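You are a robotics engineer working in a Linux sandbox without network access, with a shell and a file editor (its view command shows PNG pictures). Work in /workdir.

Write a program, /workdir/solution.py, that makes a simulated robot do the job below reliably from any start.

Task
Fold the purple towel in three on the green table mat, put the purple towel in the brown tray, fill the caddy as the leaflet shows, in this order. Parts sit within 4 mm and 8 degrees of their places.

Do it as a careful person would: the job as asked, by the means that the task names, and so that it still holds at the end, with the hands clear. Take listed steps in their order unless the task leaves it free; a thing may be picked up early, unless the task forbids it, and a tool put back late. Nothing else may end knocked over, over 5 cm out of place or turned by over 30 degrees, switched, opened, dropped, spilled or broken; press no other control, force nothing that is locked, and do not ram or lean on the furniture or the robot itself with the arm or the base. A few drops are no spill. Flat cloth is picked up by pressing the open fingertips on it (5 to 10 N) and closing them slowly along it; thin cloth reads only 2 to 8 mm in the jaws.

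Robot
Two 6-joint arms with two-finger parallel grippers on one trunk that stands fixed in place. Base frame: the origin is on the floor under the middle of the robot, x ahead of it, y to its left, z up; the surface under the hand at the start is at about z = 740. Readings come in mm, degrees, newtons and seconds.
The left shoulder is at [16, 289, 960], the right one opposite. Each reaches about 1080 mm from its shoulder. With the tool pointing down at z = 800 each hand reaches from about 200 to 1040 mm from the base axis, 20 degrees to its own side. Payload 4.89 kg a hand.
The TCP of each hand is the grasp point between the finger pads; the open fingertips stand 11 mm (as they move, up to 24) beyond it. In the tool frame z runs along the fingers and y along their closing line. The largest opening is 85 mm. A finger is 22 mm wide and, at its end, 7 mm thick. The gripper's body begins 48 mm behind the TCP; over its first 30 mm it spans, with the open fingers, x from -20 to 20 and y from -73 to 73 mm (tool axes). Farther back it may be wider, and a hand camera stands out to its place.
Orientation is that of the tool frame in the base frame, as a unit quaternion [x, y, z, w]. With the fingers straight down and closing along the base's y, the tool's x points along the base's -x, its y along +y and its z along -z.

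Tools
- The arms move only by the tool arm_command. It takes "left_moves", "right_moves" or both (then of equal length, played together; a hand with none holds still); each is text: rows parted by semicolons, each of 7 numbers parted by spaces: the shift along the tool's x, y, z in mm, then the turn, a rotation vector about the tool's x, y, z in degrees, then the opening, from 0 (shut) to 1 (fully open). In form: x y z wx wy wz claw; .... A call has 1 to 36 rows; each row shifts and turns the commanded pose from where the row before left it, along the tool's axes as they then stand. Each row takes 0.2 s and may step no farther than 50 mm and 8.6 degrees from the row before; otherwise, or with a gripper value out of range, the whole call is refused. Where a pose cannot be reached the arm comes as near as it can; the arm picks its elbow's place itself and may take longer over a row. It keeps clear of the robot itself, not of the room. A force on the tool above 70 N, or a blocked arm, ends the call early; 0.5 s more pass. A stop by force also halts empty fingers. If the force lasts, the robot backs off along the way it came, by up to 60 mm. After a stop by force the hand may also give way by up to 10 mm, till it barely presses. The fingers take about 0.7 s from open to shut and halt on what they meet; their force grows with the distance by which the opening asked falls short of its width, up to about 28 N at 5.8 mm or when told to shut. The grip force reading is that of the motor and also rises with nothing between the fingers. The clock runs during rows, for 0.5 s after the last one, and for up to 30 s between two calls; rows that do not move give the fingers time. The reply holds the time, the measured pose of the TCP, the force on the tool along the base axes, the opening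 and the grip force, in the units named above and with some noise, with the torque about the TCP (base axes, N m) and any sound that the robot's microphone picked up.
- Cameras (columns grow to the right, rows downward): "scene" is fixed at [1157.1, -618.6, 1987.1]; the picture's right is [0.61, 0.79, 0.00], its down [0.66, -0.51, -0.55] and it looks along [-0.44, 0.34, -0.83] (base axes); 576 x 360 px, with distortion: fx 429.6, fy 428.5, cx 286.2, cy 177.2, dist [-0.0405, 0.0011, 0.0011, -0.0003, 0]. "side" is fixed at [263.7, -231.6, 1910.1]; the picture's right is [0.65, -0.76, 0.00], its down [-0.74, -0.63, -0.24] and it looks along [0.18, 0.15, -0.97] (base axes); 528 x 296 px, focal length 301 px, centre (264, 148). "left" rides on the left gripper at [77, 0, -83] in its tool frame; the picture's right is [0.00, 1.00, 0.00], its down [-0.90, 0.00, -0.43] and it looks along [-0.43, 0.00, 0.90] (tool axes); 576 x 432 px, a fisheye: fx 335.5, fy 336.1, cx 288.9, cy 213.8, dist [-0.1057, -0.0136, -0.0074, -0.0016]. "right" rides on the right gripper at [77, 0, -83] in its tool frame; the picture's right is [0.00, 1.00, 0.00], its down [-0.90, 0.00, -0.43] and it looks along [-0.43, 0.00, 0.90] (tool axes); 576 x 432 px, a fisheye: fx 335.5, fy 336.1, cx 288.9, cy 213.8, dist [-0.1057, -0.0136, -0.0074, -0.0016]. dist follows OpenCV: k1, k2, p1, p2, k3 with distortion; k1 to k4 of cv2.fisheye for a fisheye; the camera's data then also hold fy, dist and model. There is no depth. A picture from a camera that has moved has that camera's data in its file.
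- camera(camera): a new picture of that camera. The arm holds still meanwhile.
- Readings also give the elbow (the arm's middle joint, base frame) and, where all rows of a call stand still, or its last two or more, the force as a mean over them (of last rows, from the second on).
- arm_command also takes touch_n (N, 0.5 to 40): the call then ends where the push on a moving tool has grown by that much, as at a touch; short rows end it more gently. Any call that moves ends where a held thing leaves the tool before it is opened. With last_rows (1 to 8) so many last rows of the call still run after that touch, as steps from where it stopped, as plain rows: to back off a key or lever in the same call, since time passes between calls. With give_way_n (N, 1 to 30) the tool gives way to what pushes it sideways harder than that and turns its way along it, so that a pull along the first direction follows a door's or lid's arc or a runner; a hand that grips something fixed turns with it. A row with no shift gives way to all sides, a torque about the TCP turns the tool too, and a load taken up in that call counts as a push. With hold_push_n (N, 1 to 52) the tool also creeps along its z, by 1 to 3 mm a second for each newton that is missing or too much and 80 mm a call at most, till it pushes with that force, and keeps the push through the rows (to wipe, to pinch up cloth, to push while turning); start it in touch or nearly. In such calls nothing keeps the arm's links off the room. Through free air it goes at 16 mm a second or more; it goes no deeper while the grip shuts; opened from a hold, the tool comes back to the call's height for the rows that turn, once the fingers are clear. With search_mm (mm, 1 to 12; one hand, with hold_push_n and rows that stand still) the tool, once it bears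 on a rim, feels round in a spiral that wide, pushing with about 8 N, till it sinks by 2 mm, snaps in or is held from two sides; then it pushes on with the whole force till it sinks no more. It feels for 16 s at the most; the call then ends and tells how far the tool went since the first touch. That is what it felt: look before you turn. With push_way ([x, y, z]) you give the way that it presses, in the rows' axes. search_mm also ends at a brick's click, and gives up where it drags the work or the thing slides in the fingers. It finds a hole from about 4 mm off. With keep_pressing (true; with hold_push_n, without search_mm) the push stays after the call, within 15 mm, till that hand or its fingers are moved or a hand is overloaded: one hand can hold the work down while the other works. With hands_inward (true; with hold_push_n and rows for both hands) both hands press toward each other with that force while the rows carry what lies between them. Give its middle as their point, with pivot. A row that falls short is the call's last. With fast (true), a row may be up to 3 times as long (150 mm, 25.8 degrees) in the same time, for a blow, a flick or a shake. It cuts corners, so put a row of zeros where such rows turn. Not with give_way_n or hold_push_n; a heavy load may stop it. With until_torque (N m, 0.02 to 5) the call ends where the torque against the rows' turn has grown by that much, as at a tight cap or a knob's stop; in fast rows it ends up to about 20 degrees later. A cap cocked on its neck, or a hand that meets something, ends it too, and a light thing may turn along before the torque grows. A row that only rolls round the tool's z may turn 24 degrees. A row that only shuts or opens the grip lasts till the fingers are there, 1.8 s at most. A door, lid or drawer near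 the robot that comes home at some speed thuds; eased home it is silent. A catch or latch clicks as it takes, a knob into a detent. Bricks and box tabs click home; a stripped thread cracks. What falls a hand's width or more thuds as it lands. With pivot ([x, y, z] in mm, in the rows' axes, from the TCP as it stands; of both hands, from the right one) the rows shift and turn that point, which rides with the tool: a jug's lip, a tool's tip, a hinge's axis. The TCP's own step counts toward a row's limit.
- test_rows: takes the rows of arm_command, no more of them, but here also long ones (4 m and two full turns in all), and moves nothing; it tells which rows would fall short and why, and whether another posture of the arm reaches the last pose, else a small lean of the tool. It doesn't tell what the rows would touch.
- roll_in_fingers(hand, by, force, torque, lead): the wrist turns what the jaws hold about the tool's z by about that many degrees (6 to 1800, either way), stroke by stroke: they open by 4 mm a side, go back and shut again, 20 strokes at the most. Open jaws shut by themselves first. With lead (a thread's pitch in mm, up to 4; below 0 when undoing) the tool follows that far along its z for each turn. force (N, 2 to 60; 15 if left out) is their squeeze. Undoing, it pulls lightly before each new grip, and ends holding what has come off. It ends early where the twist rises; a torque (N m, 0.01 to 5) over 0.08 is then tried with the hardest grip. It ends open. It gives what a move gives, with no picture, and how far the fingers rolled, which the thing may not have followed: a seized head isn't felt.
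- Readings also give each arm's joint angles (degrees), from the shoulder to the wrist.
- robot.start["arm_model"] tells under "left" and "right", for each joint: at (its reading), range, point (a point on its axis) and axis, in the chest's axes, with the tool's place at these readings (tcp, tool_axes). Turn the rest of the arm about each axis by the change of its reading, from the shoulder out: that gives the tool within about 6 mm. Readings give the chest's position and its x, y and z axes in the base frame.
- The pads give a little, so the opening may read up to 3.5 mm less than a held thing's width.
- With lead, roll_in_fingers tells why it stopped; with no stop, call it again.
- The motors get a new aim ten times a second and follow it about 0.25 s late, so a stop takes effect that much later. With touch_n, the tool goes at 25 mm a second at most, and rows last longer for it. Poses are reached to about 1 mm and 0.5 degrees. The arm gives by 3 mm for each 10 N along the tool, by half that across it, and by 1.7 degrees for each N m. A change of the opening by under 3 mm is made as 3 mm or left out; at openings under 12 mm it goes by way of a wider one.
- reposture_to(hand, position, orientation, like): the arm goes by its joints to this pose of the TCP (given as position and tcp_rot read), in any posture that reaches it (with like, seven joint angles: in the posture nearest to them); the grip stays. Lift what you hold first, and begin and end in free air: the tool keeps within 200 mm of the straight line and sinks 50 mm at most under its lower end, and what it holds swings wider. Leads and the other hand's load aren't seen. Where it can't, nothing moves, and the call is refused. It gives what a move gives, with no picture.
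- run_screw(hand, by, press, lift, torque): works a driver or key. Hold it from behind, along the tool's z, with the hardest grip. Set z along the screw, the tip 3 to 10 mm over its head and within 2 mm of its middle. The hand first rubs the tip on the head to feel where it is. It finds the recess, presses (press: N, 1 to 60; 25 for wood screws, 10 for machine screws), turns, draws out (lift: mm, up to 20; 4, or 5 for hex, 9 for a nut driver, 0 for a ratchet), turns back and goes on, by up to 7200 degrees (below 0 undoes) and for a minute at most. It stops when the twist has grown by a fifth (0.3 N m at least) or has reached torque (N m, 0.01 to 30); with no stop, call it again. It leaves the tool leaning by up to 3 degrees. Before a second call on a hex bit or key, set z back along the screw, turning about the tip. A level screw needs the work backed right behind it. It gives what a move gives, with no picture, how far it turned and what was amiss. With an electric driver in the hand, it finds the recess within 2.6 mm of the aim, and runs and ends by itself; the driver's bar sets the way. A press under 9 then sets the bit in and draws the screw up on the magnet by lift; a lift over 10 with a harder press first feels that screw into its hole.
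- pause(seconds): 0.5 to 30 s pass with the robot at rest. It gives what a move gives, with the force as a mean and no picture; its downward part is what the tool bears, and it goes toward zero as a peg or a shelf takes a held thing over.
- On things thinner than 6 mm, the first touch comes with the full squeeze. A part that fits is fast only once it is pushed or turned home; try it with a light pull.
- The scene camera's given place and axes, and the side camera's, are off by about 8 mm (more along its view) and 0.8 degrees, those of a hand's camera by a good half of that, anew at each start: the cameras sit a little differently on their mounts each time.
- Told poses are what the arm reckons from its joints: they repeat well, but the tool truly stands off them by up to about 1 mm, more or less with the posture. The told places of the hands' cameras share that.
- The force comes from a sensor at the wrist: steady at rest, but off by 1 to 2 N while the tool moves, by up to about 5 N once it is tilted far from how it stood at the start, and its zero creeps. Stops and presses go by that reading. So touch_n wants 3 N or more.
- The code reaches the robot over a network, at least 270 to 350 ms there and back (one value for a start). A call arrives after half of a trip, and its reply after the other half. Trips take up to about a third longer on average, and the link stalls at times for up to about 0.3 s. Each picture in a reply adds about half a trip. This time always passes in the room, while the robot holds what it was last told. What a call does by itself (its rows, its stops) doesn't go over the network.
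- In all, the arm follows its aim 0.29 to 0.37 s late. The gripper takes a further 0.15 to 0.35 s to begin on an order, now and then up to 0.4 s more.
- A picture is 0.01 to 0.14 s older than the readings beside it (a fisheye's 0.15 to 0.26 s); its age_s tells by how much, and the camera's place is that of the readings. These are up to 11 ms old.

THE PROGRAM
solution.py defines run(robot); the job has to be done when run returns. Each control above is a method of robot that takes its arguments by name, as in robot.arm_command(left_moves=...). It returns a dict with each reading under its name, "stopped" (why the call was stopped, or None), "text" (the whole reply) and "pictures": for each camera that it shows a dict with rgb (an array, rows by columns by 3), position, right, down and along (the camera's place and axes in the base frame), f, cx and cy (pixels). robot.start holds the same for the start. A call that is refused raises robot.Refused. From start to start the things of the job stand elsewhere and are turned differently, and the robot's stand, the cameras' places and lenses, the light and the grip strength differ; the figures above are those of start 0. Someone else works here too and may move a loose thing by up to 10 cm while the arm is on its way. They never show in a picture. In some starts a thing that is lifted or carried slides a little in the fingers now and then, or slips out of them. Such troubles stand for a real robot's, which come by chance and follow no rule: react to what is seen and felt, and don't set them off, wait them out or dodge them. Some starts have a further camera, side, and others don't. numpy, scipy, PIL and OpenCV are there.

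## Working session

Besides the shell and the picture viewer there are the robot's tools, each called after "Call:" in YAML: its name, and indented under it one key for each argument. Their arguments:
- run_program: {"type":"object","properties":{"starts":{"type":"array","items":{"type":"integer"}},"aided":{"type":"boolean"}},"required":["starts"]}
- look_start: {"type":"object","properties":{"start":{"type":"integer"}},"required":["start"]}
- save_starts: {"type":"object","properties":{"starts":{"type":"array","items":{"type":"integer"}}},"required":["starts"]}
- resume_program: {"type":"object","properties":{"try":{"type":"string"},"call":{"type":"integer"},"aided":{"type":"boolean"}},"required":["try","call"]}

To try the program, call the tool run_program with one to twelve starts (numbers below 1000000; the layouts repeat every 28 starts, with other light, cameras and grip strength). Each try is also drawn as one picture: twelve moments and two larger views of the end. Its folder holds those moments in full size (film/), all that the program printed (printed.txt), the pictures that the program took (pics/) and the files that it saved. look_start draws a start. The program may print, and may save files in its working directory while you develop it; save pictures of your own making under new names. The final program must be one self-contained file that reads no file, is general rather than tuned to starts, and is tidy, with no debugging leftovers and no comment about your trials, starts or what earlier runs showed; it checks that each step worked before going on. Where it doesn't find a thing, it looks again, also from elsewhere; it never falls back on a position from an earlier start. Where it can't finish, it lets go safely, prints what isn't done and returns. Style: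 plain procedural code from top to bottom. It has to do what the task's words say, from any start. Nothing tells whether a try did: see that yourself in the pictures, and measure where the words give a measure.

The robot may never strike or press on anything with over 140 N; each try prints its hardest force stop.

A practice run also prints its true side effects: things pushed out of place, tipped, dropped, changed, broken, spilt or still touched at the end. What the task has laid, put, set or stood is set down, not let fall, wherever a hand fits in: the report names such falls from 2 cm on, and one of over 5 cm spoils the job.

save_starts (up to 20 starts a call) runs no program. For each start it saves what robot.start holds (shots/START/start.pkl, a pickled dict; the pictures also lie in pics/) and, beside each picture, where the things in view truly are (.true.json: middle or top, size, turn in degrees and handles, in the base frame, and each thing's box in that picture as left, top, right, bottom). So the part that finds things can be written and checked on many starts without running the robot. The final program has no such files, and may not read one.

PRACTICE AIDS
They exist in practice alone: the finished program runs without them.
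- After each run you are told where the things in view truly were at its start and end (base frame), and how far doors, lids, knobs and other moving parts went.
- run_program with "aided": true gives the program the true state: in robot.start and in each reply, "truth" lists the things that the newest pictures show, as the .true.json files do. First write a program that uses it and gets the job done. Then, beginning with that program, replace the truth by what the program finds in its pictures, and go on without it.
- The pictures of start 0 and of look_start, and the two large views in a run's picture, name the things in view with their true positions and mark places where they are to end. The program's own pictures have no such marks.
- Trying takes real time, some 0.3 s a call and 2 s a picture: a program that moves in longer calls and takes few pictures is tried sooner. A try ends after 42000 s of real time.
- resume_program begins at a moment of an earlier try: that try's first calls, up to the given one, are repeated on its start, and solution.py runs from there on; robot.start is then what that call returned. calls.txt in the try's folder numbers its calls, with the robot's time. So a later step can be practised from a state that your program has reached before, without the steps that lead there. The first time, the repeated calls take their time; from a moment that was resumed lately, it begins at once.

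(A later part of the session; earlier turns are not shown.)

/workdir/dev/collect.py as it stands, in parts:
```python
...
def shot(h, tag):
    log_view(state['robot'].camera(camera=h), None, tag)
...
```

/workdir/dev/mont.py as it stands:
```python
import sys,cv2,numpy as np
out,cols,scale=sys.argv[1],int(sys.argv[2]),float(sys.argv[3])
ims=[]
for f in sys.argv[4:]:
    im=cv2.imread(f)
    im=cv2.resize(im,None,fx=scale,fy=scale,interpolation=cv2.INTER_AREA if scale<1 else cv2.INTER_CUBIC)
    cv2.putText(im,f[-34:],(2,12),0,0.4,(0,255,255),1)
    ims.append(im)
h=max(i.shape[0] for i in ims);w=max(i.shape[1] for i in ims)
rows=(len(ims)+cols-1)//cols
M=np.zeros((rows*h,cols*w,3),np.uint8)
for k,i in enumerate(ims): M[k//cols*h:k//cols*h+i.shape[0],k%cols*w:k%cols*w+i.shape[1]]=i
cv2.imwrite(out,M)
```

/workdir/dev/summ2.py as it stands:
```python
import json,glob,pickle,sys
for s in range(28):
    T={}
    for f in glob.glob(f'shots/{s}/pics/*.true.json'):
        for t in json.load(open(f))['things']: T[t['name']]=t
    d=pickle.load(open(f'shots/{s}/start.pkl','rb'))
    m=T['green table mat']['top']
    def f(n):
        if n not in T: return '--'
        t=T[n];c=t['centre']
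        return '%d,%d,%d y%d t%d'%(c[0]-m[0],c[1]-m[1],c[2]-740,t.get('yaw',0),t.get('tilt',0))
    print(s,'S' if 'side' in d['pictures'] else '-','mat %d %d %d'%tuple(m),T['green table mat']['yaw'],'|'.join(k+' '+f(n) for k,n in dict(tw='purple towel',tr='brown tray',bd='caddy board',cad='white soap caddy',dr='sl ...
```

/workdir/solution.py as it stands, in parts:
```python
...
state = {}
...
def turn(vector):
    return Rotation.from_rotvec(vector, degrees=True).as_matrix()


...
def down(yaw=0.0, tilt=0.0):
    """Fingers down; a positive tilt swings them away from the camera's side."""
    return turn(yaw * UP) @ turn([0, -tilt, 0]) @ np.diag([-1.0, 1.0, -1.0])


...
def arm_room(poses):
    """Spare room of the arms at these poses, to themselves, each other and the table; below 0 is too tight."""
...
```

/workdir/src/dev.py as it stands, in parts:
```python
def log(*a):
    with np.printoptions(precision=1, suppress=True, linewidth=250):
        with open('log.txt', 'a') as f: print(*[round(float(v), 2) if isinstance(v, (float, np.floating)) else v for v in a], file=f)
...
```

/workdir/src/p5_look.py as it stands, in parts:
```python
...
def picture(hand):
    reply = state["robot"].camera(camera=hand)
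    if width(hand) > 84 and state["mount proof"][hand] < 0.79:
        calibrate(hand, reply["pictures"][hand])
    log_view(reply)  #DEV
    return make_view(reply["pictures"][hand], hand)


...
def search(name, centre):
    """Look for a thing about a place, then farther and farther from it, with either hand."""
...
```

Call:
run_program:
  starts: [5,33,61,89,117,145,173,201,229,257]
  aided: true

```text
start 5: the program ran to its end; ended at 61 s after 25 calls; force stops 0; side effects: none; picture: runs/024_start5/film.png
truly, at the start (base frame, mm): purple towel middle [405.0, -209.0, 743.0], its own corners [[249.0, -433.0, 744.0], [547.0, -436.0, 743.0], [555.0, 6.0, 745.0], [257.0, 9.0, 743.0]], 100% lying open; green table mat top [405.0, -210.0, 740.0], turned -90.0 degrees; tray top [396.0, -591.0, 745.0], turned -82.0 degrees; white soap caddy middle [511.0, 142.0, 759.0], turned -90.0 degrees; slatted drainer middle [268.0, 227.0, 753.0], turned 175.0 degrees; pink soap middle [316.0, 119.0, 757.0], turned -14.0 degrees; small orange bottle middle [419.0, 33.0, 776.0], turned 157.0 degrees; small green bottle middle [338.0, 40.0, 776.0], turned 112.0 degrees; small blue bottle middle [342.0, 222.0, 784.0], turned 63.0 degrees; caddy board middle [419.0, 143.0, 744.0], turned -90.0 degrees; green linen box middle [560.0, 320.0, 775.0], turned -90.0 degrees; leaflet middle [745.0, -185.0, 873.0], turned -105.0 degrees; teal t-shirt middle [740.0, -713.0, 770.0], its own corners (two of the hem, then the upper outer ends) [[686.0, -729.0, 741.0], [699.0, -666.0, 741.0], [722.0, -617.0, 741.0], [785.0, -730.0, 741.0]], the middle of its top edge [728.0, -662.0, 773.0], 21% lying open; brown tray middle [396.0, -591.0, 754.0], turned -82.0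 degrees
truly, at the end (base frame, mm): purple towel middle [393.0, -151.0, 745.0], its own corners [[192.0, -311.0, 744.0], [478.0, -396.0, 743.0], [546.0, 30.0, 744.0], [276.0, -4.0, 757.0]], 87% lying open; green table mat top [405.0, -210.0, 740.0], turned -90.0 degrees; tray top [396.0, -591.0, 745.0], turned -82.0 degrees; white soap caddy middle [511.0, 142.0, 759.0], turned -90.0 degrees; slatted drainer middle [268.0, 227.0, 753.0], turned 175.0 degrees; pink soap middle [316.0, 119.0, 757.0], turned -14.0 degrees; small orange bottle middle [419.0, 33.0, 776.0], turned 157.0 degrees; small green bottle middle [338.0, 40.0, 776.0], turned 112.0 degrees; small blue bottle middle [342.0, 222.0, 784.0], turned 63.0 degrees; green linen box middle [560.0, 320.0, 775.0], turned -90.0 degrees; leaflet middle [745.0, -185.0, 873.0], turned -105.0 degrees; caddy board middle [419.0, 143.0, 744.0], turned -90.0 degrees

start 33: the program ran to its end; ended at 62 s after 26 calls; force stops 0; side effects: gt towel is still touched; picture: runs/024_start33/film.png
truly, at the start (base frame, mm): purple towel middle [405.0, -209.0, 743.0], its own corners [[249.0, -433.0, 744.0], [547.0, -436.0, 743.0], [555.0, 6.0, 745.0], [257.0, 9.0, 743.0]], 100% lying open; green table mat top [405.0, -210.0, 740.0], turned -90.0 degrees; tray top [396.0, -591.0, 745.0], turned -82.0 degrees; white soap caddy middle [511.0, 142.0, 759.0], turned -90.0 degrees; slatted drainer middle [268.0, 227.0, 753.0], turned 175.0 degrees; pink soap middle [316.0, 119.0, 757.0], turned -14.0 degrees; small orange bottle middle [419.0, 33.0, 776.0], turned 156.0 degrees; small green bottle middle [338.0, 39.0, 776.0], turned 112.0 degrees; small blue bottle middle [342.0, 222.0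, 784.0], turned 63.0 degrees; caddy board middle [419.0, 142.0, 744.0], turned -90.0 degrees; green linen box middle [560.0, 320.0, 775.0], turned -90.0 degrees; leaflet middle [745.0, -185.0, 873.0], turned -105.0 degrees; brown tray middle [396.0, -591.0, 754.0], turned -82.0 degrees
truly, at the end (base frame, mm): purple towel middle [365.0, -84.0, 748.0], its own corners [[150.0, -122.0, 717.0], [366.0, -310.0, 743.0], [526.0, -44.0, 744.0], [300.0, 36.0, 759.0]], 65% lying open; green table mat top [405.0, -210.0, 740.0], turned -90.0 degrees; tray top [396.0, -591.0, 745.0], turned -82.0 degrees; white soap caddy middle [511.0, 142.0, 759.0], turned -90.0 degrees; slatted drainer middle [268.0, 227.0, 753.0], turned 175.0 degrees; pink soap middle [316.0, 119.0, 757.0], turned -14.0 degrees; small orange bottle middle [419.0, 33.0, 776.0], turned 156.0 degrees; small green bottle middle [346.0, 40.0, 776.0], turned 117.0 degrees; small blue bottle middle [342.0, 222.0, 784.0], turned 63.0 degrees; green linen box middle [560.0, 320.0, 775.0], turned -90.0 degrees; caddy board middle [419.0, 142.0, 744.0], turned -90.0 degrees

start 61: the program ran to its end; ended at 69 s after 27 calls; force stops 0; side effects: none; picture: runs/024_start61/film.png
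truly, at the start (base frame, mm): purple towel middle [405.0, -209.0, 743.0], its own corners [[249.0, -433.0, 744.0], [547.0, -436.0, 743.0], [555.0, 6.0, 745.0], [257.0, 9.0, 743.0]], 100% lying open; green table mat top [405.0, -210.0, 740.0], turned -90.0 degrees; tray top [396.0, -591.0, 745.0], turned -82.0 degrees; white soap caddy middle [511.0, 142.0, 759.0], turned -90.0 degrees; slatted drainer middle [268.0, 227.0, 753.0], turned 175.0 degrees; pink soap middle [316.0, 119.0, 757.0], turned -14.0 degrees; small orange bottle middle [419.0, 33.0, 776.0], turned 156.0 degrees; small green bottle middle [338.0, 39.0, 776.0], turned 112.0 degrees; small blue bottle middle [342.0, 222.0, 784.0], turned 63.0 degrees; leaflet middle [745.0, -185.0, 873.0], turned -105.0 degrees; caddy board middle [419.0, 142.0, 744.0], turned -90.0 degrees; green linen box middle [560.0, 320.0, 775.0], turned -90.0 degrees; brown tray middle [396.0, -591.0, 754.0], turned -82.0 degrees; teal t-shirt middle [740.0, -713.0, 770.0], its own corners (two of the hem, then the upper outer ends) [[686.0, -729.0, 741.0], [698.0, -667.0, 741.0], [722.0, -617.0, 741.0], [785.0, -731.0, 741.0]], the middle of its top edge [728.0, -662.0, 773.0], 21% lying open
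truly, at the end (base frame, mm): purple towel middle [419.0, -215.0, 746.0], its own corners [[255.0, -422.0, 744.0], [554.0, -416.0, 743.0], [546.0, 17.0, 743.0], [342.0, -187.0, 756.0]], 79% lying open; green table mat top [405.0, -210.0, 740.0], turned -90.0 degrees; tray top [396.0, -591.0, 745.0], turned -82.0 degrees; white soap caddy middle [511.0, 142.0, 759.0], turned -90.0 degrees; slatted drainer middle [268.0, 227.0, 753.0], turned 175.0 degrees; pink soap middle [316.0, 119.0, 757.0], turned -14.0 degrees; small orange bottle middle [419.0, 33.0, 776.0], turned 156.0 degrees; small green bottle middle [338.0, 39.0, 776.0], turned 112.0 degrees; small blue bottle middle [342.0, 222.0, 784.0], turned 63.0 degrees; green linen box middle [560.0, 320.0, 775.0], turned -90.0 degrees; leaflet middle [745.0, -185.0, 873.0], turned -105.0 degrees; caddy board middle [419.0, 142.0, 744.0], turned -90.0 degrees

start 89: the program ran to its end; ended at 70 s after 29 calls; force stops 0; side effects: none; picture: runs/024_start89/film.png
truly, at the start (base frame, mm): purple towel middle [405.0, -209.0, 743.0], its own corners [[249.0, -433.0, 744.0], [547.0, -436.0, 743.0], [555.0, 6.0, 745.0], [257.0, 9.0, 743.0]], 100% lying open; green table mat top [405.0, -210.0, 740.0], turned -90.0 degrees; tray top [396.0, -591.0, 745.0], turned -82.0 degrees; white soap caddy middle [511.0, 142.0, 759.0], turned -90.0 degrees; slatted drainer middle [268.0, 227.0, 753.0], turned 175.0 degrees; pink soap middle [316.0, 119.0, 757.0], turned -14.0 degrees; small orange bottle middle [419.0, 33.0, 776.0], turned 157.0 degrees; small green bottle middle [338.0, 40.0, 776.0], turned 112.0 degrees; small blue bottle middle [342.0, 222.0, 784.0], turned 63.0 degrees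; leaflet middle [745.0, -185.0, 873.0], turned -105.0 degrees; green linen box middle [560.0, 320.0, 775.0], turned -90.0 degrees; caddy board middle [419.0, 143.0, 744.0], turned -90.0 degrees; brown tray middle [396.0, -591.0, 754.0], turned -82.0 degrees
truly, at the end (base frame, mm): purple towel middle [402.0, -258.0, 746.0], its own corners [[247.0, -417.0, 744.0], [546.0, -424.0, 743.0], [536.0, -298.0, 749.0], [249.0, -291.0, 757.0]], 65% lying open; green table mat top [405.0, -210.0, 740.0], turned -90.0 degrees; tray top [396.0, -591.0, 745.0], turned -82.0 degrees; white soap caddy middle [511.0, 142.0, 759.0], turned -90.0 degrees; slatted drainer middle [268.0, 227.0, 753.0], turned 175.0 degrees; pink soap middle [316.0, 119.0, 757.0], turned -14.0 degrees; small orange bottle middle [419.0, 33.0, 776.0], turned 157.0 degrees; small green bottle middle [338.0, 40.0, 776.0], turned 112.0 degrees; small blue bottle middle [342.0, 222.0, 784.0], turned 63.0 degrees; green linen box middle [560.0, 320.0, 775.0], turned -90.0 degrees; leaflet middle [745.0, -185.0, 873.0], turned -105.0 degrees; caddy board middle [419.0, 143.0, 744.0], turned -90.0 degrees

start 117: the program ran to its end; ended at 70 s after 31 calls; force stops 0; side effects: none; picture: runs/024_start117/film.png
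truly, at the start (base frame, mm): purple towel middle [405.0, -209.0, 743.0], its own corners [[249.0, -433.0, 744.0], [547.0, -436.0, 743.0], [555.0, 6.0, 745.0], [257.0, 9.0, 743.0]], 100% lying open; green table mat top [405.0, -210.0, 740.0], turned -90.0 degrees; tray top [396.0, -591.0, 745.0], turned -82.0 degrees; white soap caddy middle [511.0, 142.0, 759.0], turned -90.0 degrees; slatted drainer middle [268.0, 227.0, 753.0], turned 175.0 degrees; pink soap middle [316.0, 119.0, 757.0], turned -14.0 degrees; small orange bottle middle [419.0, 33.0, 776.0], turned 156.0 degrees; small green bottle middle [338.0, 39.0, 776.0], turned 112.0 degrees; small blue bottle middle [342.0, 222.0, 784.0], turned 63.0 degrees; caddy board middle [419.0, 142.0, 744.0], turned -90.0 degrees; leaflet middle [745.0, -185.0, 873.0], turned -105.0 degrees; green linen box middle [560.0, 320.0, 775.0], turned -90.0 degrees; teal t-shirt middle [740.0, -713.0, 770.0], its own corners (two of the hem, then the upper outer ends) [[686.0, -729.0, 741.0], [698.0, -667.0, 741.0], [722.0, -617.0, 741.0], [785.0, -731.0, 741.0]], the middle of its top edge [728.0, -662.0, 773.0], 21% lying open; brown tray middle [396.0, -591.0, 754.0], turned -82.0 degrees
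truly, at the end (base frame, mm): purple towel middle [396.0, -201.0, 745.0], its own corners [[239.0, -412.0, 744.0], [538.0, -423.0, 743.0], [523.0, -81.0, 763.0], [261.0, 23.0, 743.0]], 90% lying open; green table mat top [405.0, -210.0, 740.0], turned -90.0 degrees; tray top [396.0, -591.0, 745.0], turned -82.0 degrees; white soap caddy middle [511.0, 142.0, 759.0], turned -90.0 degrees; slatted drainer middle [268.0, 227.0, 753.0], turned 175.0 degrees; pink soap middle [316.0, 119.0, 757.0], turned -14.0 degrees; small orange bottle middle [419.0, 33.0, 776.0], turned 156.0 degrees; small green bottle middle [338.0, 39.0, 776.0], turned 112.0 degrees; small blue bottle middle [342.0, 222.0, 784.0], turned 63.0 degrees; green linen box middle [560.0, 320.0, 775.0], turned -90.0 degrees; leaflet middle [745.0, -185.0, 873.0], turned -105.0 degrees; caddy board middle [419.0, 142.0, 744.0], turned -90.0 degrees

start 145: the program ran to its end; ended at 65 s after 29 calls; force stops 0; side effects: none; picture: runs/024_start145/film.png
truly, at the start (base frame, mm): purple towel middle [405.0, -209.0, 743.0], its own corners [[249.0, -433.0, 744.0], [547.0, -436.0, 743.0], [555.0, 6.0, 745.0], [257.0, 9.0, 743.0]], 100% lying open; green table mat top [405.0, -210.0, 740.0], turned -90.0 degrees; tray top [396.0, -591.0, 745.0], turned -82.0 degrees; white soap caddy middle [511.0, 142.0, 759.0], turned -90.0 degrees; slatted drainer middle [268.0, 227.0, 753.0], turned 175.0 degrees; pink soap middle [316.0, 119.0, 757.0], turned -14.0 degrees; small orange bottle middle [419.0, 33.0, 776.0], turned 157.0 degrees; small green bottle middle [338.0, 40.0, 776.0], turned 112.0 degrees; small blue bottle middle [342.0, 222.0, 784.0], turned 63.0 degrees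; caddy board middle [419.0, 143.0, 744.0], turned -90.0 degrees; leaflet middle [745.0, -185.0, 873.0], turned -105.0 degrees; green linen box middle [560.0, 320.0, 775.0], turned -90.0 degrees; brown tray middle [396.0, -591.0, 754.0], turned -82.0 degrees
truly, at the end (base frame, mm): purple towel middle [400.0, -260.0, 746.0], its own corners [[248.0, -420.0, 744.0], [547.0, -420.0, 743.0], [532.0, -301.0, 750.0], [245.0, -293.0, 756.0]], 64% lying open; green table mat top [405.0, -210.0, 740.0], turned -90.0 degrees; tray top [396.0, -591.0, 745.0], turned -82.0 degrees; white soap caddy middle [511.0, 142.0, 759.0], turned -90.0 degrees; slatted drainer middle [268.0, 227.0, 753.0], turned 175.0 degrees; pink soap middle [316.0, 119.0, 757.0], turned -14.0 degrees; small orange bottle middle [419.0, 33.0, 776.0], turned 157.0 degrees; small green bottle middle [338.0, 40.0, 776.0], turned 112.0 degrees; small blue bottle middle [342.0, 222.0, 784.0], turned 63.0 degrees; green linen box middle [560.0, 320.0, 775.0], turned -90.0 degrees; leaflet middle [745.0, -185.0, 873.0], turned -105.0 degrees; caddy board middle [419.0, 143.0, 744.0], turned -90.0 degrees

start 173: the program crashed; ended at 89 s after 45 calls; force stops 0; side effects: none; picture: runs/024_start173/film.png
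truly, at the start (base frame, mm): purple towel middle [405.0, -209.0, 743.0], its own corners [[249.0, -433.0, 744.0], [547.0, -436.0, 743.0], [555.0, 6.0, 745.0], [257.0, 9.0, 743.0]], 100% lying open; green table mat top [405.0, -210.0, 740.0], turned -90.0 degrees; tray top [396.0, -591.0, 745.0], turned -82.0 degrees; white soap caddy middle [511.0, 142.0, 759.0], turned -90.0 degrees; slatted drainer middle [268.0, 227.0, 753.0], turned 175.0 degrees; pink soap middle [316.0, 119.0, 757.0], turned -14.0 degrees; small orange bottle middle [419.0, 33.0, 776.0], turned 157.0 degrees; small green bottle middle [338.0, 40.0, 776.0], turned 112.0 degrees; small blue bottle middle [342.0, 222.0, 784.0], turned 63.0 degrees; caddy board middle [419.0, 143.0, 744.0], turned -90.0 degrees; green linen box middle [560.0, 320.0, 775.0], turned -90.0 degrees; leaflet middle [745.0, -185.0, 873.0], turned -105.0 degrees; brown tray middle [396.0, -591.0, 754.0], turned -82.0 degrees
truly, at the end (base frame, mm): purple towel middle [399.0, -250.0, 745.0], its own corners [[244.0, -403.0, 744.0], [543.0, -408.0, 743.0], [533.0, -301.0, 749.0], [249.0, -289.0, 749.0]], 62% lying open; green table mat top [405.0, -210.0, 740.0], turned -90.0 degrees; tray top [396.0, -591.0, 745.0], turned -82.0 degrees; white soap caddy middle [511.0, 142.0, 759.0], turned -90.0 degrees; slatted drainer middle [268.0, 227.0, 753.0], turned 175.0 degrees; pink soap middle [316.0, 119.0, 757.0], turned -14.0 degrees; small orange bottle middle [419.0, 33.0, 776.0], turned 157.0 degrees; small green bottle middle [338.0, 40.0, 776.0], turned 112.0 degrees; small blue bottle middle [342.0, 222.0, 784.0], turned 63.0 degrees; leaflet middle [745.0, -185.0, 873.0], turned -105.0 degrees; brown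 tray middle [396.0, -591.0, 754.0], turned -82.0 degrees; caddy board middle [419.0, 143.0, 744.0], turned -90.0 degrees
Traceback (most recent call last):
  File "solution.py", line 1461, in run
    frame, size = see_towel(5)
                  ~~~~~~~~~^^^
  File "solution.py", line 1138, in see_towel
    make_way("right")
    ~~~~~~~~^^^^^^^^^
  File "solution.py", line 343, in make_way
    require(not travel({h: rest_pose(h) for h in HANDS}), "the arms are in each other's way")
    ~~~~~~~^^^^^^^^^^^^^^^^^^^^^^^^^^^^^^^^^^^^^^^^^^^^^^^^^^^^^^^^^^^^^^^^^^^^^^^^^^^^^^^^^^
  File "solution.py", line 26, in require
    raise RuntimeError(trouble)
RuntimeError: the arms are in each other's way

start 201: the program ran to its end; ended at 71 s after 27 calls; force stops 0; side effects: none; picture: runs/024_start201/film.png
truly, at the start (base frame, mm): purple towel middle [405.0, -209.0, 743.0], its own corners [[249.0, -433.0, 744.0], [547.0, -436.0, 743.0], [555.0, 6.0, 745.0], [257.0, 9.0, 743.0]], 100% lying open; green table mat top [405.0, -210.0, 740.0], turned -90.0 degrees; tray top [396.0, -591.0, 745.0], turned -82.0 degrees; white soap caddy middle [511.0, 142.0, 759.0], turned -90.0 degrees; slatted drainer middle [268.0, 227.0, 753.0], turned 175.0 degrees; pink soap middle [316.0, 119.0, 757.0], turned -14.0 degrees; small orange bottle middle [419.0, 33.0, 776.0], turned 156.0 degrees; small green bottle middle [338.0, 39.0, 776.0], turned 112.0 degrees; small blue bottle middle [342.0, 222.0, 784.0], turned 63.0 degrees; leaflet middle [745.0, -185.0, 873.0], turned -105.0 degrees; caddy board middle [419.0, 142.0, 744.0], turned -90.0 degrees; green linen box middle [560.0, 320.0, 775.0], turned -90.0 degrees; teal t-shirt middle [740.0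, -713.0, 770.0], its own corners (two of the hem, then the upper outer ends) [[686.0, -729.0, 741.0], [698.0, -667.0, 741.0], [722.0, -617.0, 741.0], [785.0, -731.0, 741.0]], the middle of its top edge [728.0, -662.0, 773.0], 21% lying open; brown tray middle [396.0, -591.0, 754.0], turned -82.0 degrees
truly, at the end (base frame, mm): purple towel middle [444.0, -91.0, 753.0], its own corners [[510.0, -282.0, 744.0], [565.0, -114.0, 743.0], [516.0, -81.0, 742.0], [260.0, 20.0, 743.0]], 48% lying open; green table mat top [405.0, -210.0, 740.0], turned -90.0 degrees; tray top [396.0, -591.0, 745.0], turned -82.0 degrees; white soap caddy middle [511.0, 142.0, 759.0], turned -90.0 degrees; slatted drainer middle [268.0, 227.0, 753.0], turned 175.0 degrees; pink soap middle [316.0, 119.0, 757.0], turned -14.0 degrees; small orange bottle middle [419.0, 33.0, 776.0], turned 156.0 degrees; small green bottle middle [338.0, 39.0, 776.0], turned 112.0 degrees; small blue bottle middle [342.0, 222.0, 784.0], turned 63.0 degrees; green linen box middle [560.0, 320.0, 775.0], turned -90.0 degrees; leaflet middle [745.0, -185.0, 873.0], turned -105.0 degrees; caddy board middle [419.0, 142.0, 744.0], turned -90.0 degrees

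start 229: the program ran to its end; ended at 61 s after 24 calls; force stops 0; side effects: none; picture: runs/024_start229/film.png
truly, at the start (base frame, mm): purple towel middle [405.0, -209.0, 743.0], its own corners [[249.0, -433.0, 744.0], [547.0, -436.0, 743.0], [555.0, 6.0, 745.0], [257.0, 9.0, 743.0]], 100% lying open; green table mat top [405.0, -210.0, 740.0], turned -90.0 degrees; tray top [396.0, -591.0, 745.0], turned -82.0 degrees; white soap caddy middle [511.0, 142.0, 759.0], turned -90.0 degrees; slatted drainer middle [268.0, 227.0, 753.0], turned 175.0 degrees; pink soap middle [316.0, 119.0, 757.0], turned -14.0 degrees; small orange bottle middle [419.0, 33.0, 776.0], turned 156.0 degrees; small green bottle middle [338.0, 39.0, 776.0], turned 112.0 degrees; small blue bottle middle [342.0, 222.0, 784.0], turned 63.0 degrees; leaflet middle [745.0, -185.0, 873.0], turned -105.0 degrees; caddy board middle [419.0, 142.0, 744.0], turned -90.0 degrees; teal t-shirt middle [740.0, -713.0, 770.0], its own corners (two of the hem, then the upper outer ends) [[686.0, -729.0, 741.0], [698.0, -667.0, 741.0], [722.0, -617.0, 741.0], [785.0, -731.0, 741.0]], the middle of its top edge [728.0, -662.0, 773.0], 21% lying open; brown tray middle [396.0, -591.0, 754.0], turned -82.0 degrees; green linen box middle [560.0, 320.0, 775.0], turned -90.0 degrees
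truly, at the end (base frame, mm): purple towel middle [370.0, -65.0, 751.0], its own corners [[170.0, 4.0, 744.0], [297.0, -266.0, 743.0], [554.0, -5.0, 743.0], [301.0, 35.0, 753.0]], 58% lying open; green table mat top [405.0, -210.0, 740.0], turned -90.0 degrees; tray top [396.0, -591.0, 745.0], turned -82.0 degrees; white soap caddy middle [511.0, 142.0, 759.0], turned -90.0 degrees; slatted drainer middle [268.0, 227.0, 753.0], turned 175.0 degrees; pink soap middle [316.0, 119.0, 757.0], turned -14.0 degrees; small orange bottle middle [419.0, 33.0, 776.0], turned 156.0 degrees; small green bottle middle [349.0, 40.0, 776.0], turned 153.0 degrees; small blue bottle middle [342.0, 222.0, 784.0], turned 63.0 degrees; green linen box middle [560.0, 320.0, 775.0], turned -90.0 degrees; leaflet middle [745.0, -185.0, 873.0], turned -105.0 degrees; caddy board middle [419.0, 142.0, 744.0], turned -90.0 degrees

start 257: the program ran to its end; ended at 59 s after 24 calls; force stops 0; side effects: none; picture: runs/024_start257/film.png
truly, at the start (base frame, mm): purple towel middle [405.0, -209.0, 743.0], its own corners [[249.0, -433.0, 744.0], [547.0, -436.0, 743.0], [555.0, 6.0, 745.0], [257.0, 9.0, 743.0]], 100% lying open; green table mat top [405.0, -210.0, 740.0], turned -90.0 degrees; tray top [396.0, -591.0, 745.0], turned -82.0 degrees; white soap caddy middle [511.0, 142.0, 759.0], turned -90.0 degrees; slatted drainer middle [268.0, 227.0, 753.0], turned 175.0 degrees; pink soap middle [316.0, 119.0, 757.0], turned -14.0 degrees; small orange bottle middle [419.0, 33.0, 776.0], turned 157.0 degrees; small green bottle middle [338.0, 40.0, 776.0], turned 112.0 degrees; small blue bottle middle [342.0, 222.0, 784.0], turned 63.0 degrees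; leaflet middle [745.0, -185.0, 873.0], turned -105.0 degrees; caddy board middle [419.0, 143.0, 744.0], turned -90.0 degrees; brown tray middle [396.0, -591.0, 754.0], turned -82.0 degrees; green linen box middle [560.0, 320.0, 775.0], turned -90.0 degrees
truly, at the end (base frame, mm): purple towel middle [395.0, -169.0, 744.0], its own corners [[217.0, -364.0, 744.0], [512.0, -404.0, 743.0], [554.0, 15.0, 743.0], [295.0, 48.0, 743.0]], 92% lying open; green table mat top [405.0, -210.0, 740.0], turned -90.0 degrees; tray top [396.0, -591.0, 745.0], turned -82.0 degrees; white soap caddy middle [511.0, 142.0, 759.0], turned -90.0 degrees; slatted drainer middle [268.0, 227.0, 753.0], turned 175.0 degrees; pink soap middle [316.0, 119.0, 757.0], turned -14.0 degrees; small orange bottle middle [419.0, 33.0, 776.0], turned 157.0 degrees; small green bottle middle [338.0, 40.0, 776.0], turned 112.0 degrees; small blue bottle middle [342.0, 222.0, 784.0], turned 63.0 degrees; green linen box middle [560.0, 320.0, 775.0], turned -90.0 degrees; leaflet middle [745.0, -185.0, 873.0], turned -105.0 degrees; caddy board middle [419.0, 143.0, 744.0], turned -90.0 degrees
```

```bash
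cd /workdir && for d in runs/024_*; do echo $d; grep -E "TRIAL|REAL|AFTER|REGRIP|LANDED|RESULT|NO WAY" $d/log.txt | sed -E 's/np.float64//g; s/\{.*\}//' | cut -c1-200; done; ls runs/024_start89/pics runs/024_start89/film | tr '\n' ' '
```

```text
runs/024_start117
TRIAL a H 45 s 0.73 right 
AFTER SLIP hand y -15.68 crease 81.28 edge est -48.69 corners [[-155, -209, 4], [142, -213, 3], [136, -19, 32], [-146, 2, 38]]
REGRIP 67.5
LANDED [[-155, -209, 4], [142, -212, 3], [134, -61, 12], [-144, -36, 18]] [4.4, 0.0]
RESULT [[-10, 20, 0], [-9, 12, 0], [-30, -87, 18], [3, 14, 0]]
runs/024_start145
TRIAL a H 45 s 0.58 right 
AFTER SLIP hand y 35.22 crease 100.8 edge est -9.15 corners [[-150, -214, 4], [148, -211, 3], [128, -24, 13], [-142, 47, 44]]
REGRIP 4.7
LANDED [[-148, -215, 4], [150, -206, 3], [127, -55, 36], [-143, -40, 16]] [3.6, 4.3]
RESULT [[-1, 12, 0], [0, 15, 0], [-14, -307, 5], [-3, -302, 13]]
runs/024_start173
TRIAL a H 45 s 0.81 right 
AFTER SLIP hand y -45.43 crease 68.67 edge est -67.66 corners [[-147, -208, 4], [151, -202, 3], [133, -8, 21], [-138, -22, 37]]
REGRIP 67.6
LANDED [[-147, -208, 4], [151, -202, 3], [132, -7, 20], [-137, -39, 23]] [3.6, 0.0]
RESULT [[0, 16, 0], [0, 18, 0], [-10, -316, 4], [2, -311, 6]]
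runs/024_start201
TRIAL a H 100 s 0.64 right 
AFTER SLIP hand y 11.07 crease 65.39 edge est -78.73 corners [[-153, -216, 4], [145, -215, 3], [117, 36, 19], [-143, 25, 90]]
REGRIP 8.3
LANDED [[-13, -206, 4], [174, 15, 3], [110, 56, 21], [-142, -39, 13]] [3.2, 8.3]
RESULT [[258, 155, 0], [12, 322, 0], [-37, -87, -3], [2, 11, 0]]
runs/024_start229
TRIAL b H 45 s 0.7 left 
AFTER SLIP hand y -10.76 crease 80.47 edge est -45.48 corners [[-155, -208, 4], [143, -213, 3], [140, 5, 43], [-147, 5, 23]]
RESULT [[-91, 434, 0], [-254, 162, 0], [0, -11, -2], [43, 27, 10]]
runs/024_start257
TRIAL b H 45 s 0.4 left 
AFTER SLIP hand y 61.97 crease 126.27 edge est 88.45 corners [[-147, -201, 4], [150, -188, 3], [136, 128, 40], [-147, 132, 4]]
RESULT [[-35, 67, 0], [-36, 30, 0], [-1, 8, -2], [35, 41, 0]]
runs/024_start33
TRIAL b H 45 s 0.51 left 
AFTER SLIP hand y 61.87 crease 110.75 edge est 14.82 corners [[-149, -203, 4], [149, -197, 3], [119, 99, 29], [-136, 92, 19]]
RESULT [[-106, 308, -27], [-183, 121, 0], [-27, -50, -1], [42, 27, 16]]
runs/024_start5
TRIAL b H 45 s 0.85 left 
AFTER SLIP hand y -49.75 crease 72.49 edge est -63.46 corners [[-142, -217, 4], [156, -205, 3], [126, -5, 15], [-140, -77, 17]]
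RESULT [[-60, 120, 0], [-70, 38, 0], [-9, 23, -1], [19, -12, 14]]
runs/024_start61
TRIAL a H 100 s 0.79 left 
AFTER SLIP hand y -38.43 crease 48.07 edge est -109.91 corners [[-152, -220, 4], [146, -215, 3], [144, -23, 76], [-129, 4, 16]]
REGRIP 0.0
LANDED [[-150, -220, 4], [147, -211, 3], [145, -48, 19], [-129, 3, 17]] [0.0, 5.3]
RESULT [[5, 11, 0], [6, 20, 0], [-9, 10, -2], [88, -194, 13]]
runs/024_start89
TRIAL a H 45 s 0.36 right 
AFTER SLIP hand y 126.34 crease 151.13 edge est 89.19 corners [[-150, -209, 4], [148, -210, 3], [133, 81, 9], [-139, 136, 38]]
REGRIP 5.5
LANDED [[-150, -209, 4], [148, -210, 3], [133, -49, 26], [-138, -36, 15]] [4.8, 5.5]
RESULT [[-2, 15, 0], [-1, 11, 0], [-12, -304, 4], [-1, -300, 14]]
runs/024_start89/film: 00_0s.png 01_5s.png 02_11s.png 03_26s.png 04_33s.png 05_38s.png 06_38s.png 07_45s.png 08_51s.png 09_57s.png 10_67s.png 11_70s.png  runs/024_start89/pics: 000_left.json 000_left.png 000_right.json 000_right.png 000_scene.json 000_scene.png 000_side.json 000_side.png 004_right.json 004_right.png 005_right.json 005_right.png 010_right.json 010_right.png 018_right.json 018_right.png 019_right.json 019_right.png 028_right.json 028_right.png 034_right.json 034_right.png 038_right.json 038_right.png 
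```

```bash
cd /workdir && for s in 89 117; do grep -v -E "   view|calibrate|detect" runs/024_start$s/log.txt | sed -n '/AFTER SLIP/,/RESULT/p' | sed -E 's/ e \[[^]]*\]//g' | cut -c1-330; done; python3 dev/mont.py /tmp/m.png 4 0.6 runs/024_start{89,117,173,201,33,5,61,229}/pics/018_*.png
```

```text
AFTER SLIP hand y 126.34 crease 151.13 edge est 89.19 corners [[-150, -209, 4], [148, -210, 3], [133, 81, 9], [-139, 136, 38]]
   t=37.8 r [ 527.4 -122.7  788.1] F [-0.6 -0.2  0.3] w 70.8   
   t=40.4 r [ 527.6 -122.6  762.8] F [-0.2 -0.8  2.7] w 70.8   
   t=45.2 r [528.4 -87.  771.7] F [-0.6 -2.3  3.8] w 5.5   
REGRIP 5.5
   t=49.5 l [ 267.7 -271.3  780. ] F [ 2.4 -0.1 -0.1] w 4.8 r [ 525.  -269.9  782.6] F [-1.3  0.3  0.1] w 5.5  out of reach ['right hand out of reach, approached as far as the arm can: row 17 (row 17: the arm would meet the other arm; short by 5.0 mm and 1.0 degrees)']
LANDED [[-150, -209, 4], [148, -210, 3], [133, -49, 26], [-138, -36, 15]] [4.8, 5.5]
TOWEL true [[247, -417, 744], [546, -424, 743], [534, -263, 766], [263, -244, 755]] hull [[247, -417], [546, -424], [557, -151], [261, -147]] 780.0 0.64
   t=52.8 l [ 267.8 -271.2  779. ] F [ 2.8  0.4 -0.1] w 4.8 r [ 524.9 -269.7  782.6] F [-1.1  0.6  0.1] w 5.5  out of reach ['right hand out of reach, approached as far as the arm can: row 1 (row 1: the arm would meet the other arm; short by 4.0 mm and 1.0 degrees)']
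   t=57.3 l [ 267.8 -271.1  779.1] F [ 1.7 -0.5  0.3] w 40.0 r [ 524.8 -269.6  781.4] F [-1.3  0.  -0.1] w 40.7   
   t=60.2 l [ 268.  -272.3  872.6] F [2.4 0.  0.1] w 40.0 r [ 525.2 -269.3  875. ] F [-1.6  0.1 -0.4] w 40.7   
RESULT [[-2, 15, 0], [-1, 11, 0], [-12, -304, 4], [-1, -300, 14]]
AFTER SLIP hand y -15.68 crease 81.28 edge est -48.69 corners [[-155, -209, 4], [142, -213, 3], [136, -19, 32], [-146, 2, 38]]
   t=38.0 r [ 530.6 -229.6  855.6] F [-0.3 -0.6  0.4] w 30.4  out of reach ['right hand out of reach, approached as far as the arm can: row 1 (row 1: the arm would meet the other arm; short by 23.0 mm and 2.0 degrees)']
   t=41.1 r [ 530.6 -229.6  855.6] F [-0.1 -0.6  0.4] w 70.4  out of reach ['right hand out of reach, approached as far as the arm can: row 1 (row 1: the arm would meet the other arm; short by 5.0 mm and 0.0 degrees)']
   t=44.2 r [ 530.6 -229.6  855.6] F [-0.3 -0.5  0.5] w 67.5  out of reach ['right hand out of reach, approached as far as the arm can: row 1 (row 1: the arm would meet the other arm; short by 47.0 mm and 3.0 degrees)']
REGRIP 67.5
   t=49.9 l [ 269.3 -271.   777.9] F [-1.  -0.1  0.3] w 4.4 r [ 528.4 -273.5  779.3] F [ 0.8 -1.  -0.7] w 0.0   
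LANDED [[-155, -209, 4], [142, -212, 3], [134, -61, 12], [-144, -36, 18]] [4.4, 0.0]
TOWEL true [[245, -417, 744], [543, -426, 743], [538, -275, 752], [260, -244, 758]] hull [[245, -417], [543, -426], [551, -140], [256, -151]] 768.0 0.65
   t=54.6 l [275.5  -1.5 770.6] F [-0.2 -1.4  7.2] w 4.0 r [534.2  -4.  768.5] F [ 0.  -0.9  0.1] w 0.0   
   t=59.9 l [275.5  -1.7 771.5] F [-0.4 -0.4 -0.4] w 40.5 r [534.   -4.2 768.4] F [ 0.3 -0.9  0.1] w 40.0   
   t=62.6 l [275.   -1.1 874.4] F [-0.4 -0.3 -0.2] w 40.5 r [534.4  -4.2 874.5] F [ 0.  -0.6  0.2] w 40.0   
RESULT [[-10, 20, 0], [-9, 12, 0], [-30, -87, 18], [3, 14, 0]][ WARN:0@0.025] global loadsave.cpp:275 findDecoder imread_('runs/024_start117/pics/018_*.png'): can't open/read file: check file path/integrity
Traceback (most recent call last):
  File "/workdir/dev/mont.py", line 6, in <module>
    im=cv2.resize(im,None,fx=scale,fy=scale,interpolation=cv2.INTER_AREA if scale<1 else cv2.INTER_CUBIC)
cv2.error: OpenCV(4.12.0) /io/opencv/modules/imgproc/src/resize.cpp:4208: error: (-215:Assertion failed) !ssize.empty() in function 'resize'
```

View /tmp/m.png

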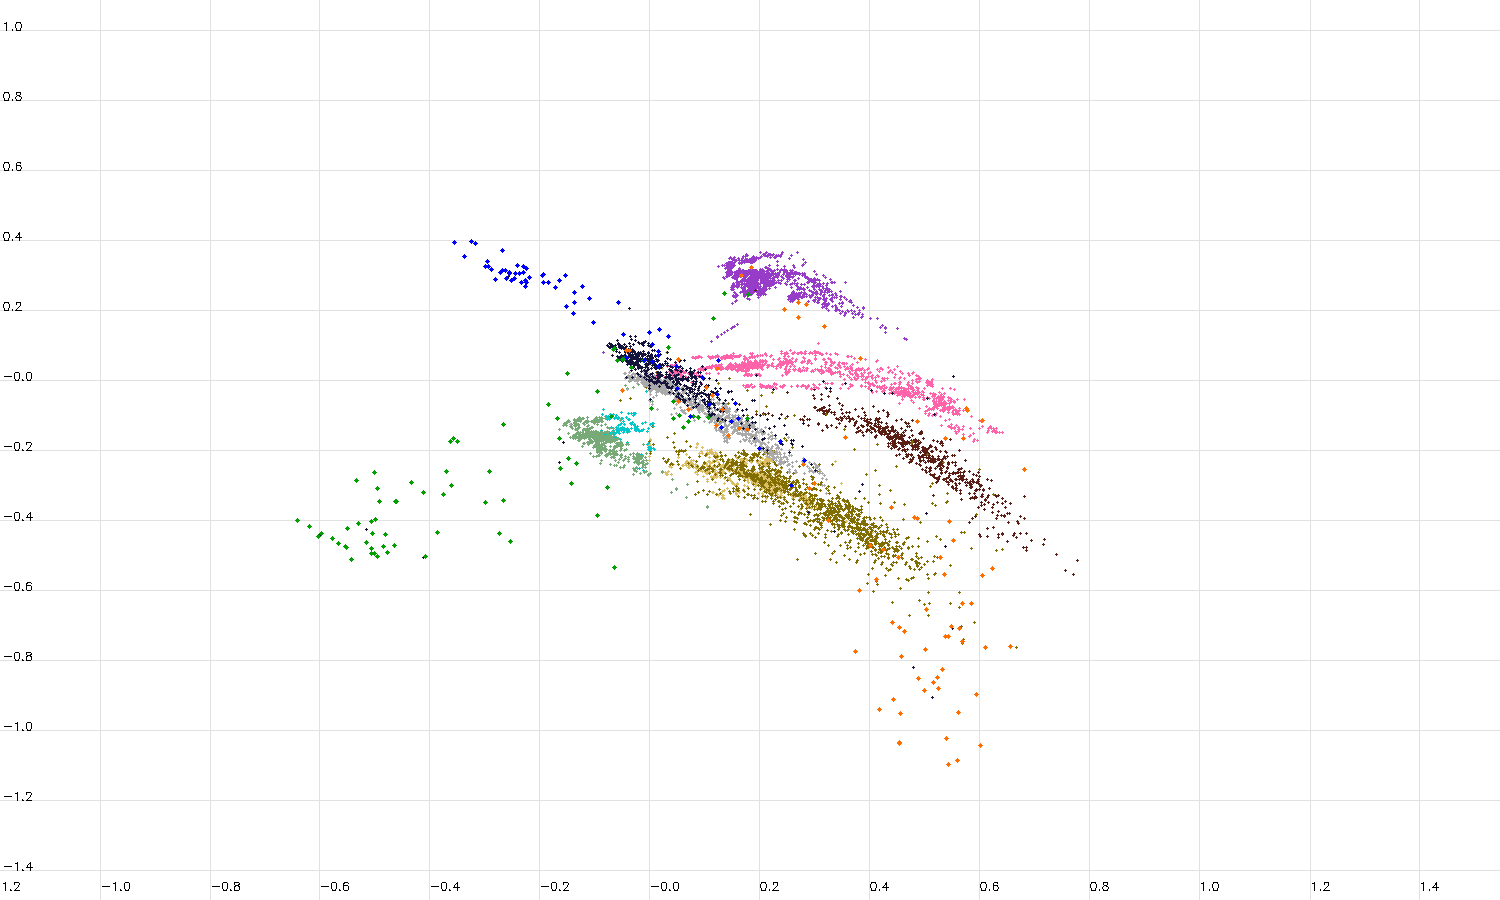

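```bash
cd /workdir && cat > dev/shot.py <<'EOF'
# shot.py out cols scale marker back rundirs... : the picture(s) taken `back` views before each log line with marker
import sys,pickle,cv2,numpy as np,re
out,cols,scale,marker,back=sys.argv[1],int(sys.argv[2]),float(sys.argv[3]),sys.argv[4],int(sys.argv[5])
ims=[]
for d in sys.argv[6:]:
    n=0
    for l in open(d+'/log.txt'):
        if l.startswith('   view'): n=int(l.split()[1])
        elif re.search(marker,l):
            try: im=cv2.imdecode(pickle.load(open('%s/v%03d.pkl'%(d,n-back),'rb'))['pic']['png'],1)
            except FileNotFoundError: continue
            im=cv2.resize(im,None,fx=scale,fy=scale,interpolation=cv2.INTER_AREA)
            cv2.putText(im,d.split('/')[-1]+' v%d'%(n-back),(2,12),0,0.4,(0,255,255),1); ims.append(im)
h=max(i.shape[0] for i in ims);w=max(i.shape[1] for i in ims)
M=np.zeros(((len(ims)+cols-1)//cols*h,min(cols,len(ims))*w,3),np.uint8)
for k,i in enumerate(ims): M[k//cols*h:k//cols*h+i.shape[0],k%cols*w:k%cols*w+i.shape[1]]=i
cv2.imwrite(out,M)
EOF
python3 dev/shot.py /tmp/m.png 5 0.55 "AFTER SLIP" 1 runs/024_start{89,145,117,173,201,33,5,61,229,257}
```

```text
(no output)
```

View /tmp/m.png

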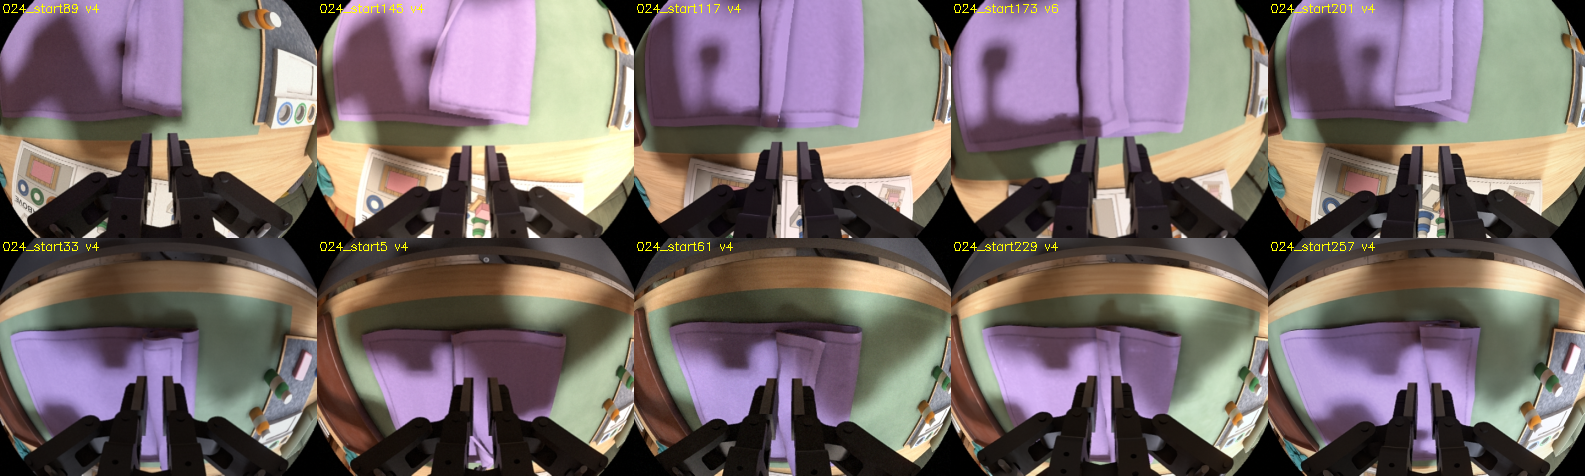

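```bash
cd /workdir && cat dev/vl.py | head -20; cat > /tmp/r1.py <<'EOF'
import sys; sys.path.insert(0,'/workdir')
from solution import *
state['base']={'left':np.array([60,420,960.]),'right':np.array([60,-420,960.])}
for mx,my in ((405,-260),(405,-60),(505,-160),(605,-260),(605,-60)):
  for z in (350,420,480):
    out=[]
    for dy in (0,70,140):
      best=None
      for ll,tl,tr,lr in itertools.product((0,-20,-40,-60),(0,-20,-40,-60),(0,-20,-40,-60),(0,)):
        P={'left':(np.array([mx-127,my+dy,740+z]),turn([ll,0,0])@down(0,tl)),'right':(np.array([mx+127,my+dy,740+z]),turn([lr,0,0])@down(0,tr))}
        c=abs(ll)+abs(tl)+abs(tr)
        if (best is None or c<best[0]) and arm_room(P)>0: best=(c,ll,tl,tr)
      out.append(best and best[1:])
    print(mx,my,z,out)
EOF
python3 /tmp/r1.py; python3 dev/summ2.py | cut -c1-100
```

```text
import pickle,glob,cv2,numpy as np,os,sys,warnings
G={}
def load_src(*names):
    for n in names: exec(compile(open('/workdir/src/'+n+'.py').read(),n,'exec'),G)
    G['log']=lambda *a: (print(*[np.round(v,2) if isinstance(v,(float,np.floating,np.ndarray)) else v for v in a]) if G.get('VERBOSE') else None)
    G['log_found']=lambda *a:None
    G['state'].update(mount={'left':np.zeros(6),'right':np.zeros(6)},things={})
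    return G
def raw(f):
    d=pickle.load(open(f,'rb')); p=dict(d['pic']); p['rgb']=cv2.imdecode(p.pop('png'),1)[...,::-1].copy(); d['pic']=p
    return d
def runs(pat='01[89]_*'): return sorted(glob.glob('/workdir/runs/'+pat),key=lambda r:int(r.split('start')[1])%28)
NAMES=dict(caddy='white soap caddy',drainer='slatted drainer',soap='pink soap',orange='small orange bottle',green='small green bottle',blue='small blue bottle',board='caddy board',tray='brown tray',box='green linen box')
np.set_printoptions(precision=1,suppress=True,linewidth=220)
def tile(ims,cols,out='/tmp/m.jpg'):
    h=max(i.shape[0] for i in ims);w=max(i.shape[1] for i in ims)
    M=np.zeros((-(-len(ims)//cols)*h,cols*w,3),np.uint8)
    for k,i in enumerate(ims): M[k//cols*h:k//cols*h+i.shape[0],k%cols*w:k%cols*w+i.shape[1]]=np.nan_to_num(i if i.ndim==3 else i[...,None]).clip(0,255)
    cv2.imwrite(out,M[...,::-1],[1,92])
def getview(f):
405 -260 350 [(0, 0, 0), (0, 0, 0), (0, 0, 0)]
405 -260 420 [(0, 0, 0), (0, 0, 0), (0, 0, 0)]
405 -260 480 [(0, 0, 0), (0, 0, 0), (0, 0, 0)]
405 -60 350 [(0, 0, 0), (0, 0, 0), (0, 0, 0)]
405 -60 420 [(0, 0, 0), (0, 0, 0), (0, 0, 0)]
405 -60 480 [(0, 0, 0), (0, 0, 0), (0, 0, 0)]
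505 -160 350 [(0, 0, 0), (0, 0, 0), (0, 0, 0)]
505 -160 420 [(0, 0, 0), (0, 0, 0), (0, 0, 0)]
505 -160 480 [(0, 0, 0), (0, 0, 0), (0, 0, 0)]
605 -260 350 [(0, 0, 0), (0, 0, 0), (0, 0, 0)]
605 -260 420 [(-20, 0, 0), (0, 0, 0), (0, 0, 0)]
605 -260 480 [(-20, 0, 0), (0, 0, 0), (0, 0, 0)]
605 -60 350 [(0, 0, 0), (0, 0, 0), None]
605 -60 420 [(0, 0, 0), None, None]
605 -60 480 [None, None, None]
0 S mat 505 -160 740 -90.0 tw 0,1,3 y0 t0|tr -12,-368,14 y-85 t0|bd -1,349,4 y-89 t0|cad 87,278,19 y
1 S mat 605 -260 740 -90.0 tw 0,1,3 y0 t0|tr 7,-369,14 y-99 t0|bd -4,351,4 y-89 t0|cad 92,263,19 y-5
2 S mat 605 -160 740 -90.0 tw 0,1,3 y0 t0|tr -3,-384,14 y-79 t0|bd -28,342,4 y-90 t0|cad 105,296,19 
3 S mat 505 -260 740 -90.0 tw 0,1,3 y0 t0|tr -6,-363,14 y-95 t0|bd -15,345,4 y-90 t0|cad 119,280,19 
4 S mat 455 -110 740 -90.0 tw 0,1,3 y0 t0|tr 12,-401,14 y-85 t0|bd -21,344,4 y-88 t0|cad 101,291,19 
5 S mat 405 -210 740 -90.0 tw 0,1,3 y0 t0|tr -9,-381,14 y-82 t0|bd 14,353,4 y-90 t0|cad 106,352,19 y
6 S mat 605 -210 740 -90.0 tw 0,1,3 y0 t0|tr -3,-404,14 y-103 t0|bd 33,351,4 y-91 t0|cad 110,334,19 
7 S mat 555 -160 740 -90.0 tw 0,1,3 y0 t0|tr -10,-414,14 y-96 t0|bd -15,345,4 y-90 t0|cad 133,359,19
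8 S mat 555 -160 740 -90.0 tw -1,1,6 y0 t0|tr 10,-323,14 y-105 t0|bd 2,332,4 y-91 t0|cad 103,329,19 
9 S mat 505 -260 740 -90.0 tw 0,1,3 y0 t0|tr 1,-387,14 y-94 t0|bd -14,338,4 y-94 t0|cad 118,304,19 y
10 S mat 555 -160 740 -90.0 tw 0,1,3 y0 t0|tr 24,-382,14 y-84 t0|bd -15,345,4 y-90 t0|cad 119,366,19
11 S mat 555 -160 740 -90.0 tw 0,1,3 y0 t0|tr -4,-405,14 y-80 t0|bd -15,345,4 y-90 t0|cad 119,341,19
12 S mat 555 -110 740 -90.0 tw 0,1,3 y0 t0|tr 7,-360,14 y-86 t0|bd -15,345,4 y-90 t0|cad 140,324,19 
13 S mat 505 -210 740 -90.0 tw 0,1,3 y0 t0|tr 4,-381,14 y-78 t0|bd -30,349,4 y-88 t0|cad 130,347,19 
14 S mat 405 -160 740 -90.0 tw 0,1,3 y0 t0|tr 18,-396,14 y-83 t0|bd 3,344,4 y-92 t0|cad 95,342,19 y-
15 S mat 405 -160 740 -90.0 tw 0,0,3 y0 t0|tr -1,-369,14 y-82 t0|bd -15,345,4 y-90 t0|cad 77,345,19 
16 S mat 555 -110 740 -90.0 tw 0,1,3 y0 t0|tr -15,-398,14 y-94 t0|bd -15,345,4 y-90 t0|cad 92,262,19
17 S mat 555 -60 740 -90.0 tw 0,1,3 y0 t0|tr -3,-355,14 y-86 t0|bd -15,345,4 y-90 t0|cad 112,316,19 
18 S mat 455 -110 740 -90.0 tw 0,1,3 y0 t0|tr 2,-381,14 y-77 t0|bd -11,351,4 y-89 t0|cad 65,305,19 y
19 S mat 605 -210 740 -90.0 tw 0,1,3 y0 t0|tr --|bd -15,345,4 y-90 t0|cad 144,308,19 y-109 t6|dr -12
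20 S mat 505 -210 740 -90.0 tw 0,1,3 y0 t0|tr 19,-405,14 y-96 t0|bd -15,345,4 y-90 t0|cad 92,246,19 
21 S mat 555 -160 740 -90.0 tw 0,1,3 y0 t0|tr 13,-397,14 y-76 t0|bd -15,345,4 y-90 t0|cad 140,324,19
22 S mat 555 -110 740 -90.0 tw 0,1,3 y0 t0|tr -9,-418,14 y-95 t0|bd -15,345,4 y-90 t0|cad 77,345,19 
23 S mat 555 -210 740 -90.0 tw -1,1,7 y0 t0|tr 5,-304,14 y-105 t0|bd -9,345,4 y-89 t0|cad 120,308,19
24 S mat 555 -110 740 -90.0 tw 0,1,3 y0 t0|tr 0,-424,14 y-90 t0|bd 32,321,4 y-90 t0|cad 120,249,19 y
25 S mat 405 -160 740 -90.0 tw 0,1,3 y0 t0|tr -10,-386,14 y-90 t0|bd -15,345,4 y-90 t0|cad 124,292,1
26 S mat 455 -260 740 -90.0 tw 0,1,3 y0 t0|tr 4,-405,14 y-104 t0|bd -15,345,4 y-90 t0|cad 102,271,19
27 S mat 405 -110 740 -90.0 tw 0,1,3 y0 t0|tr -4,-367,14 y-89 t0|bd -15,345,4 y-90 t0|cad 85,301,19 
```

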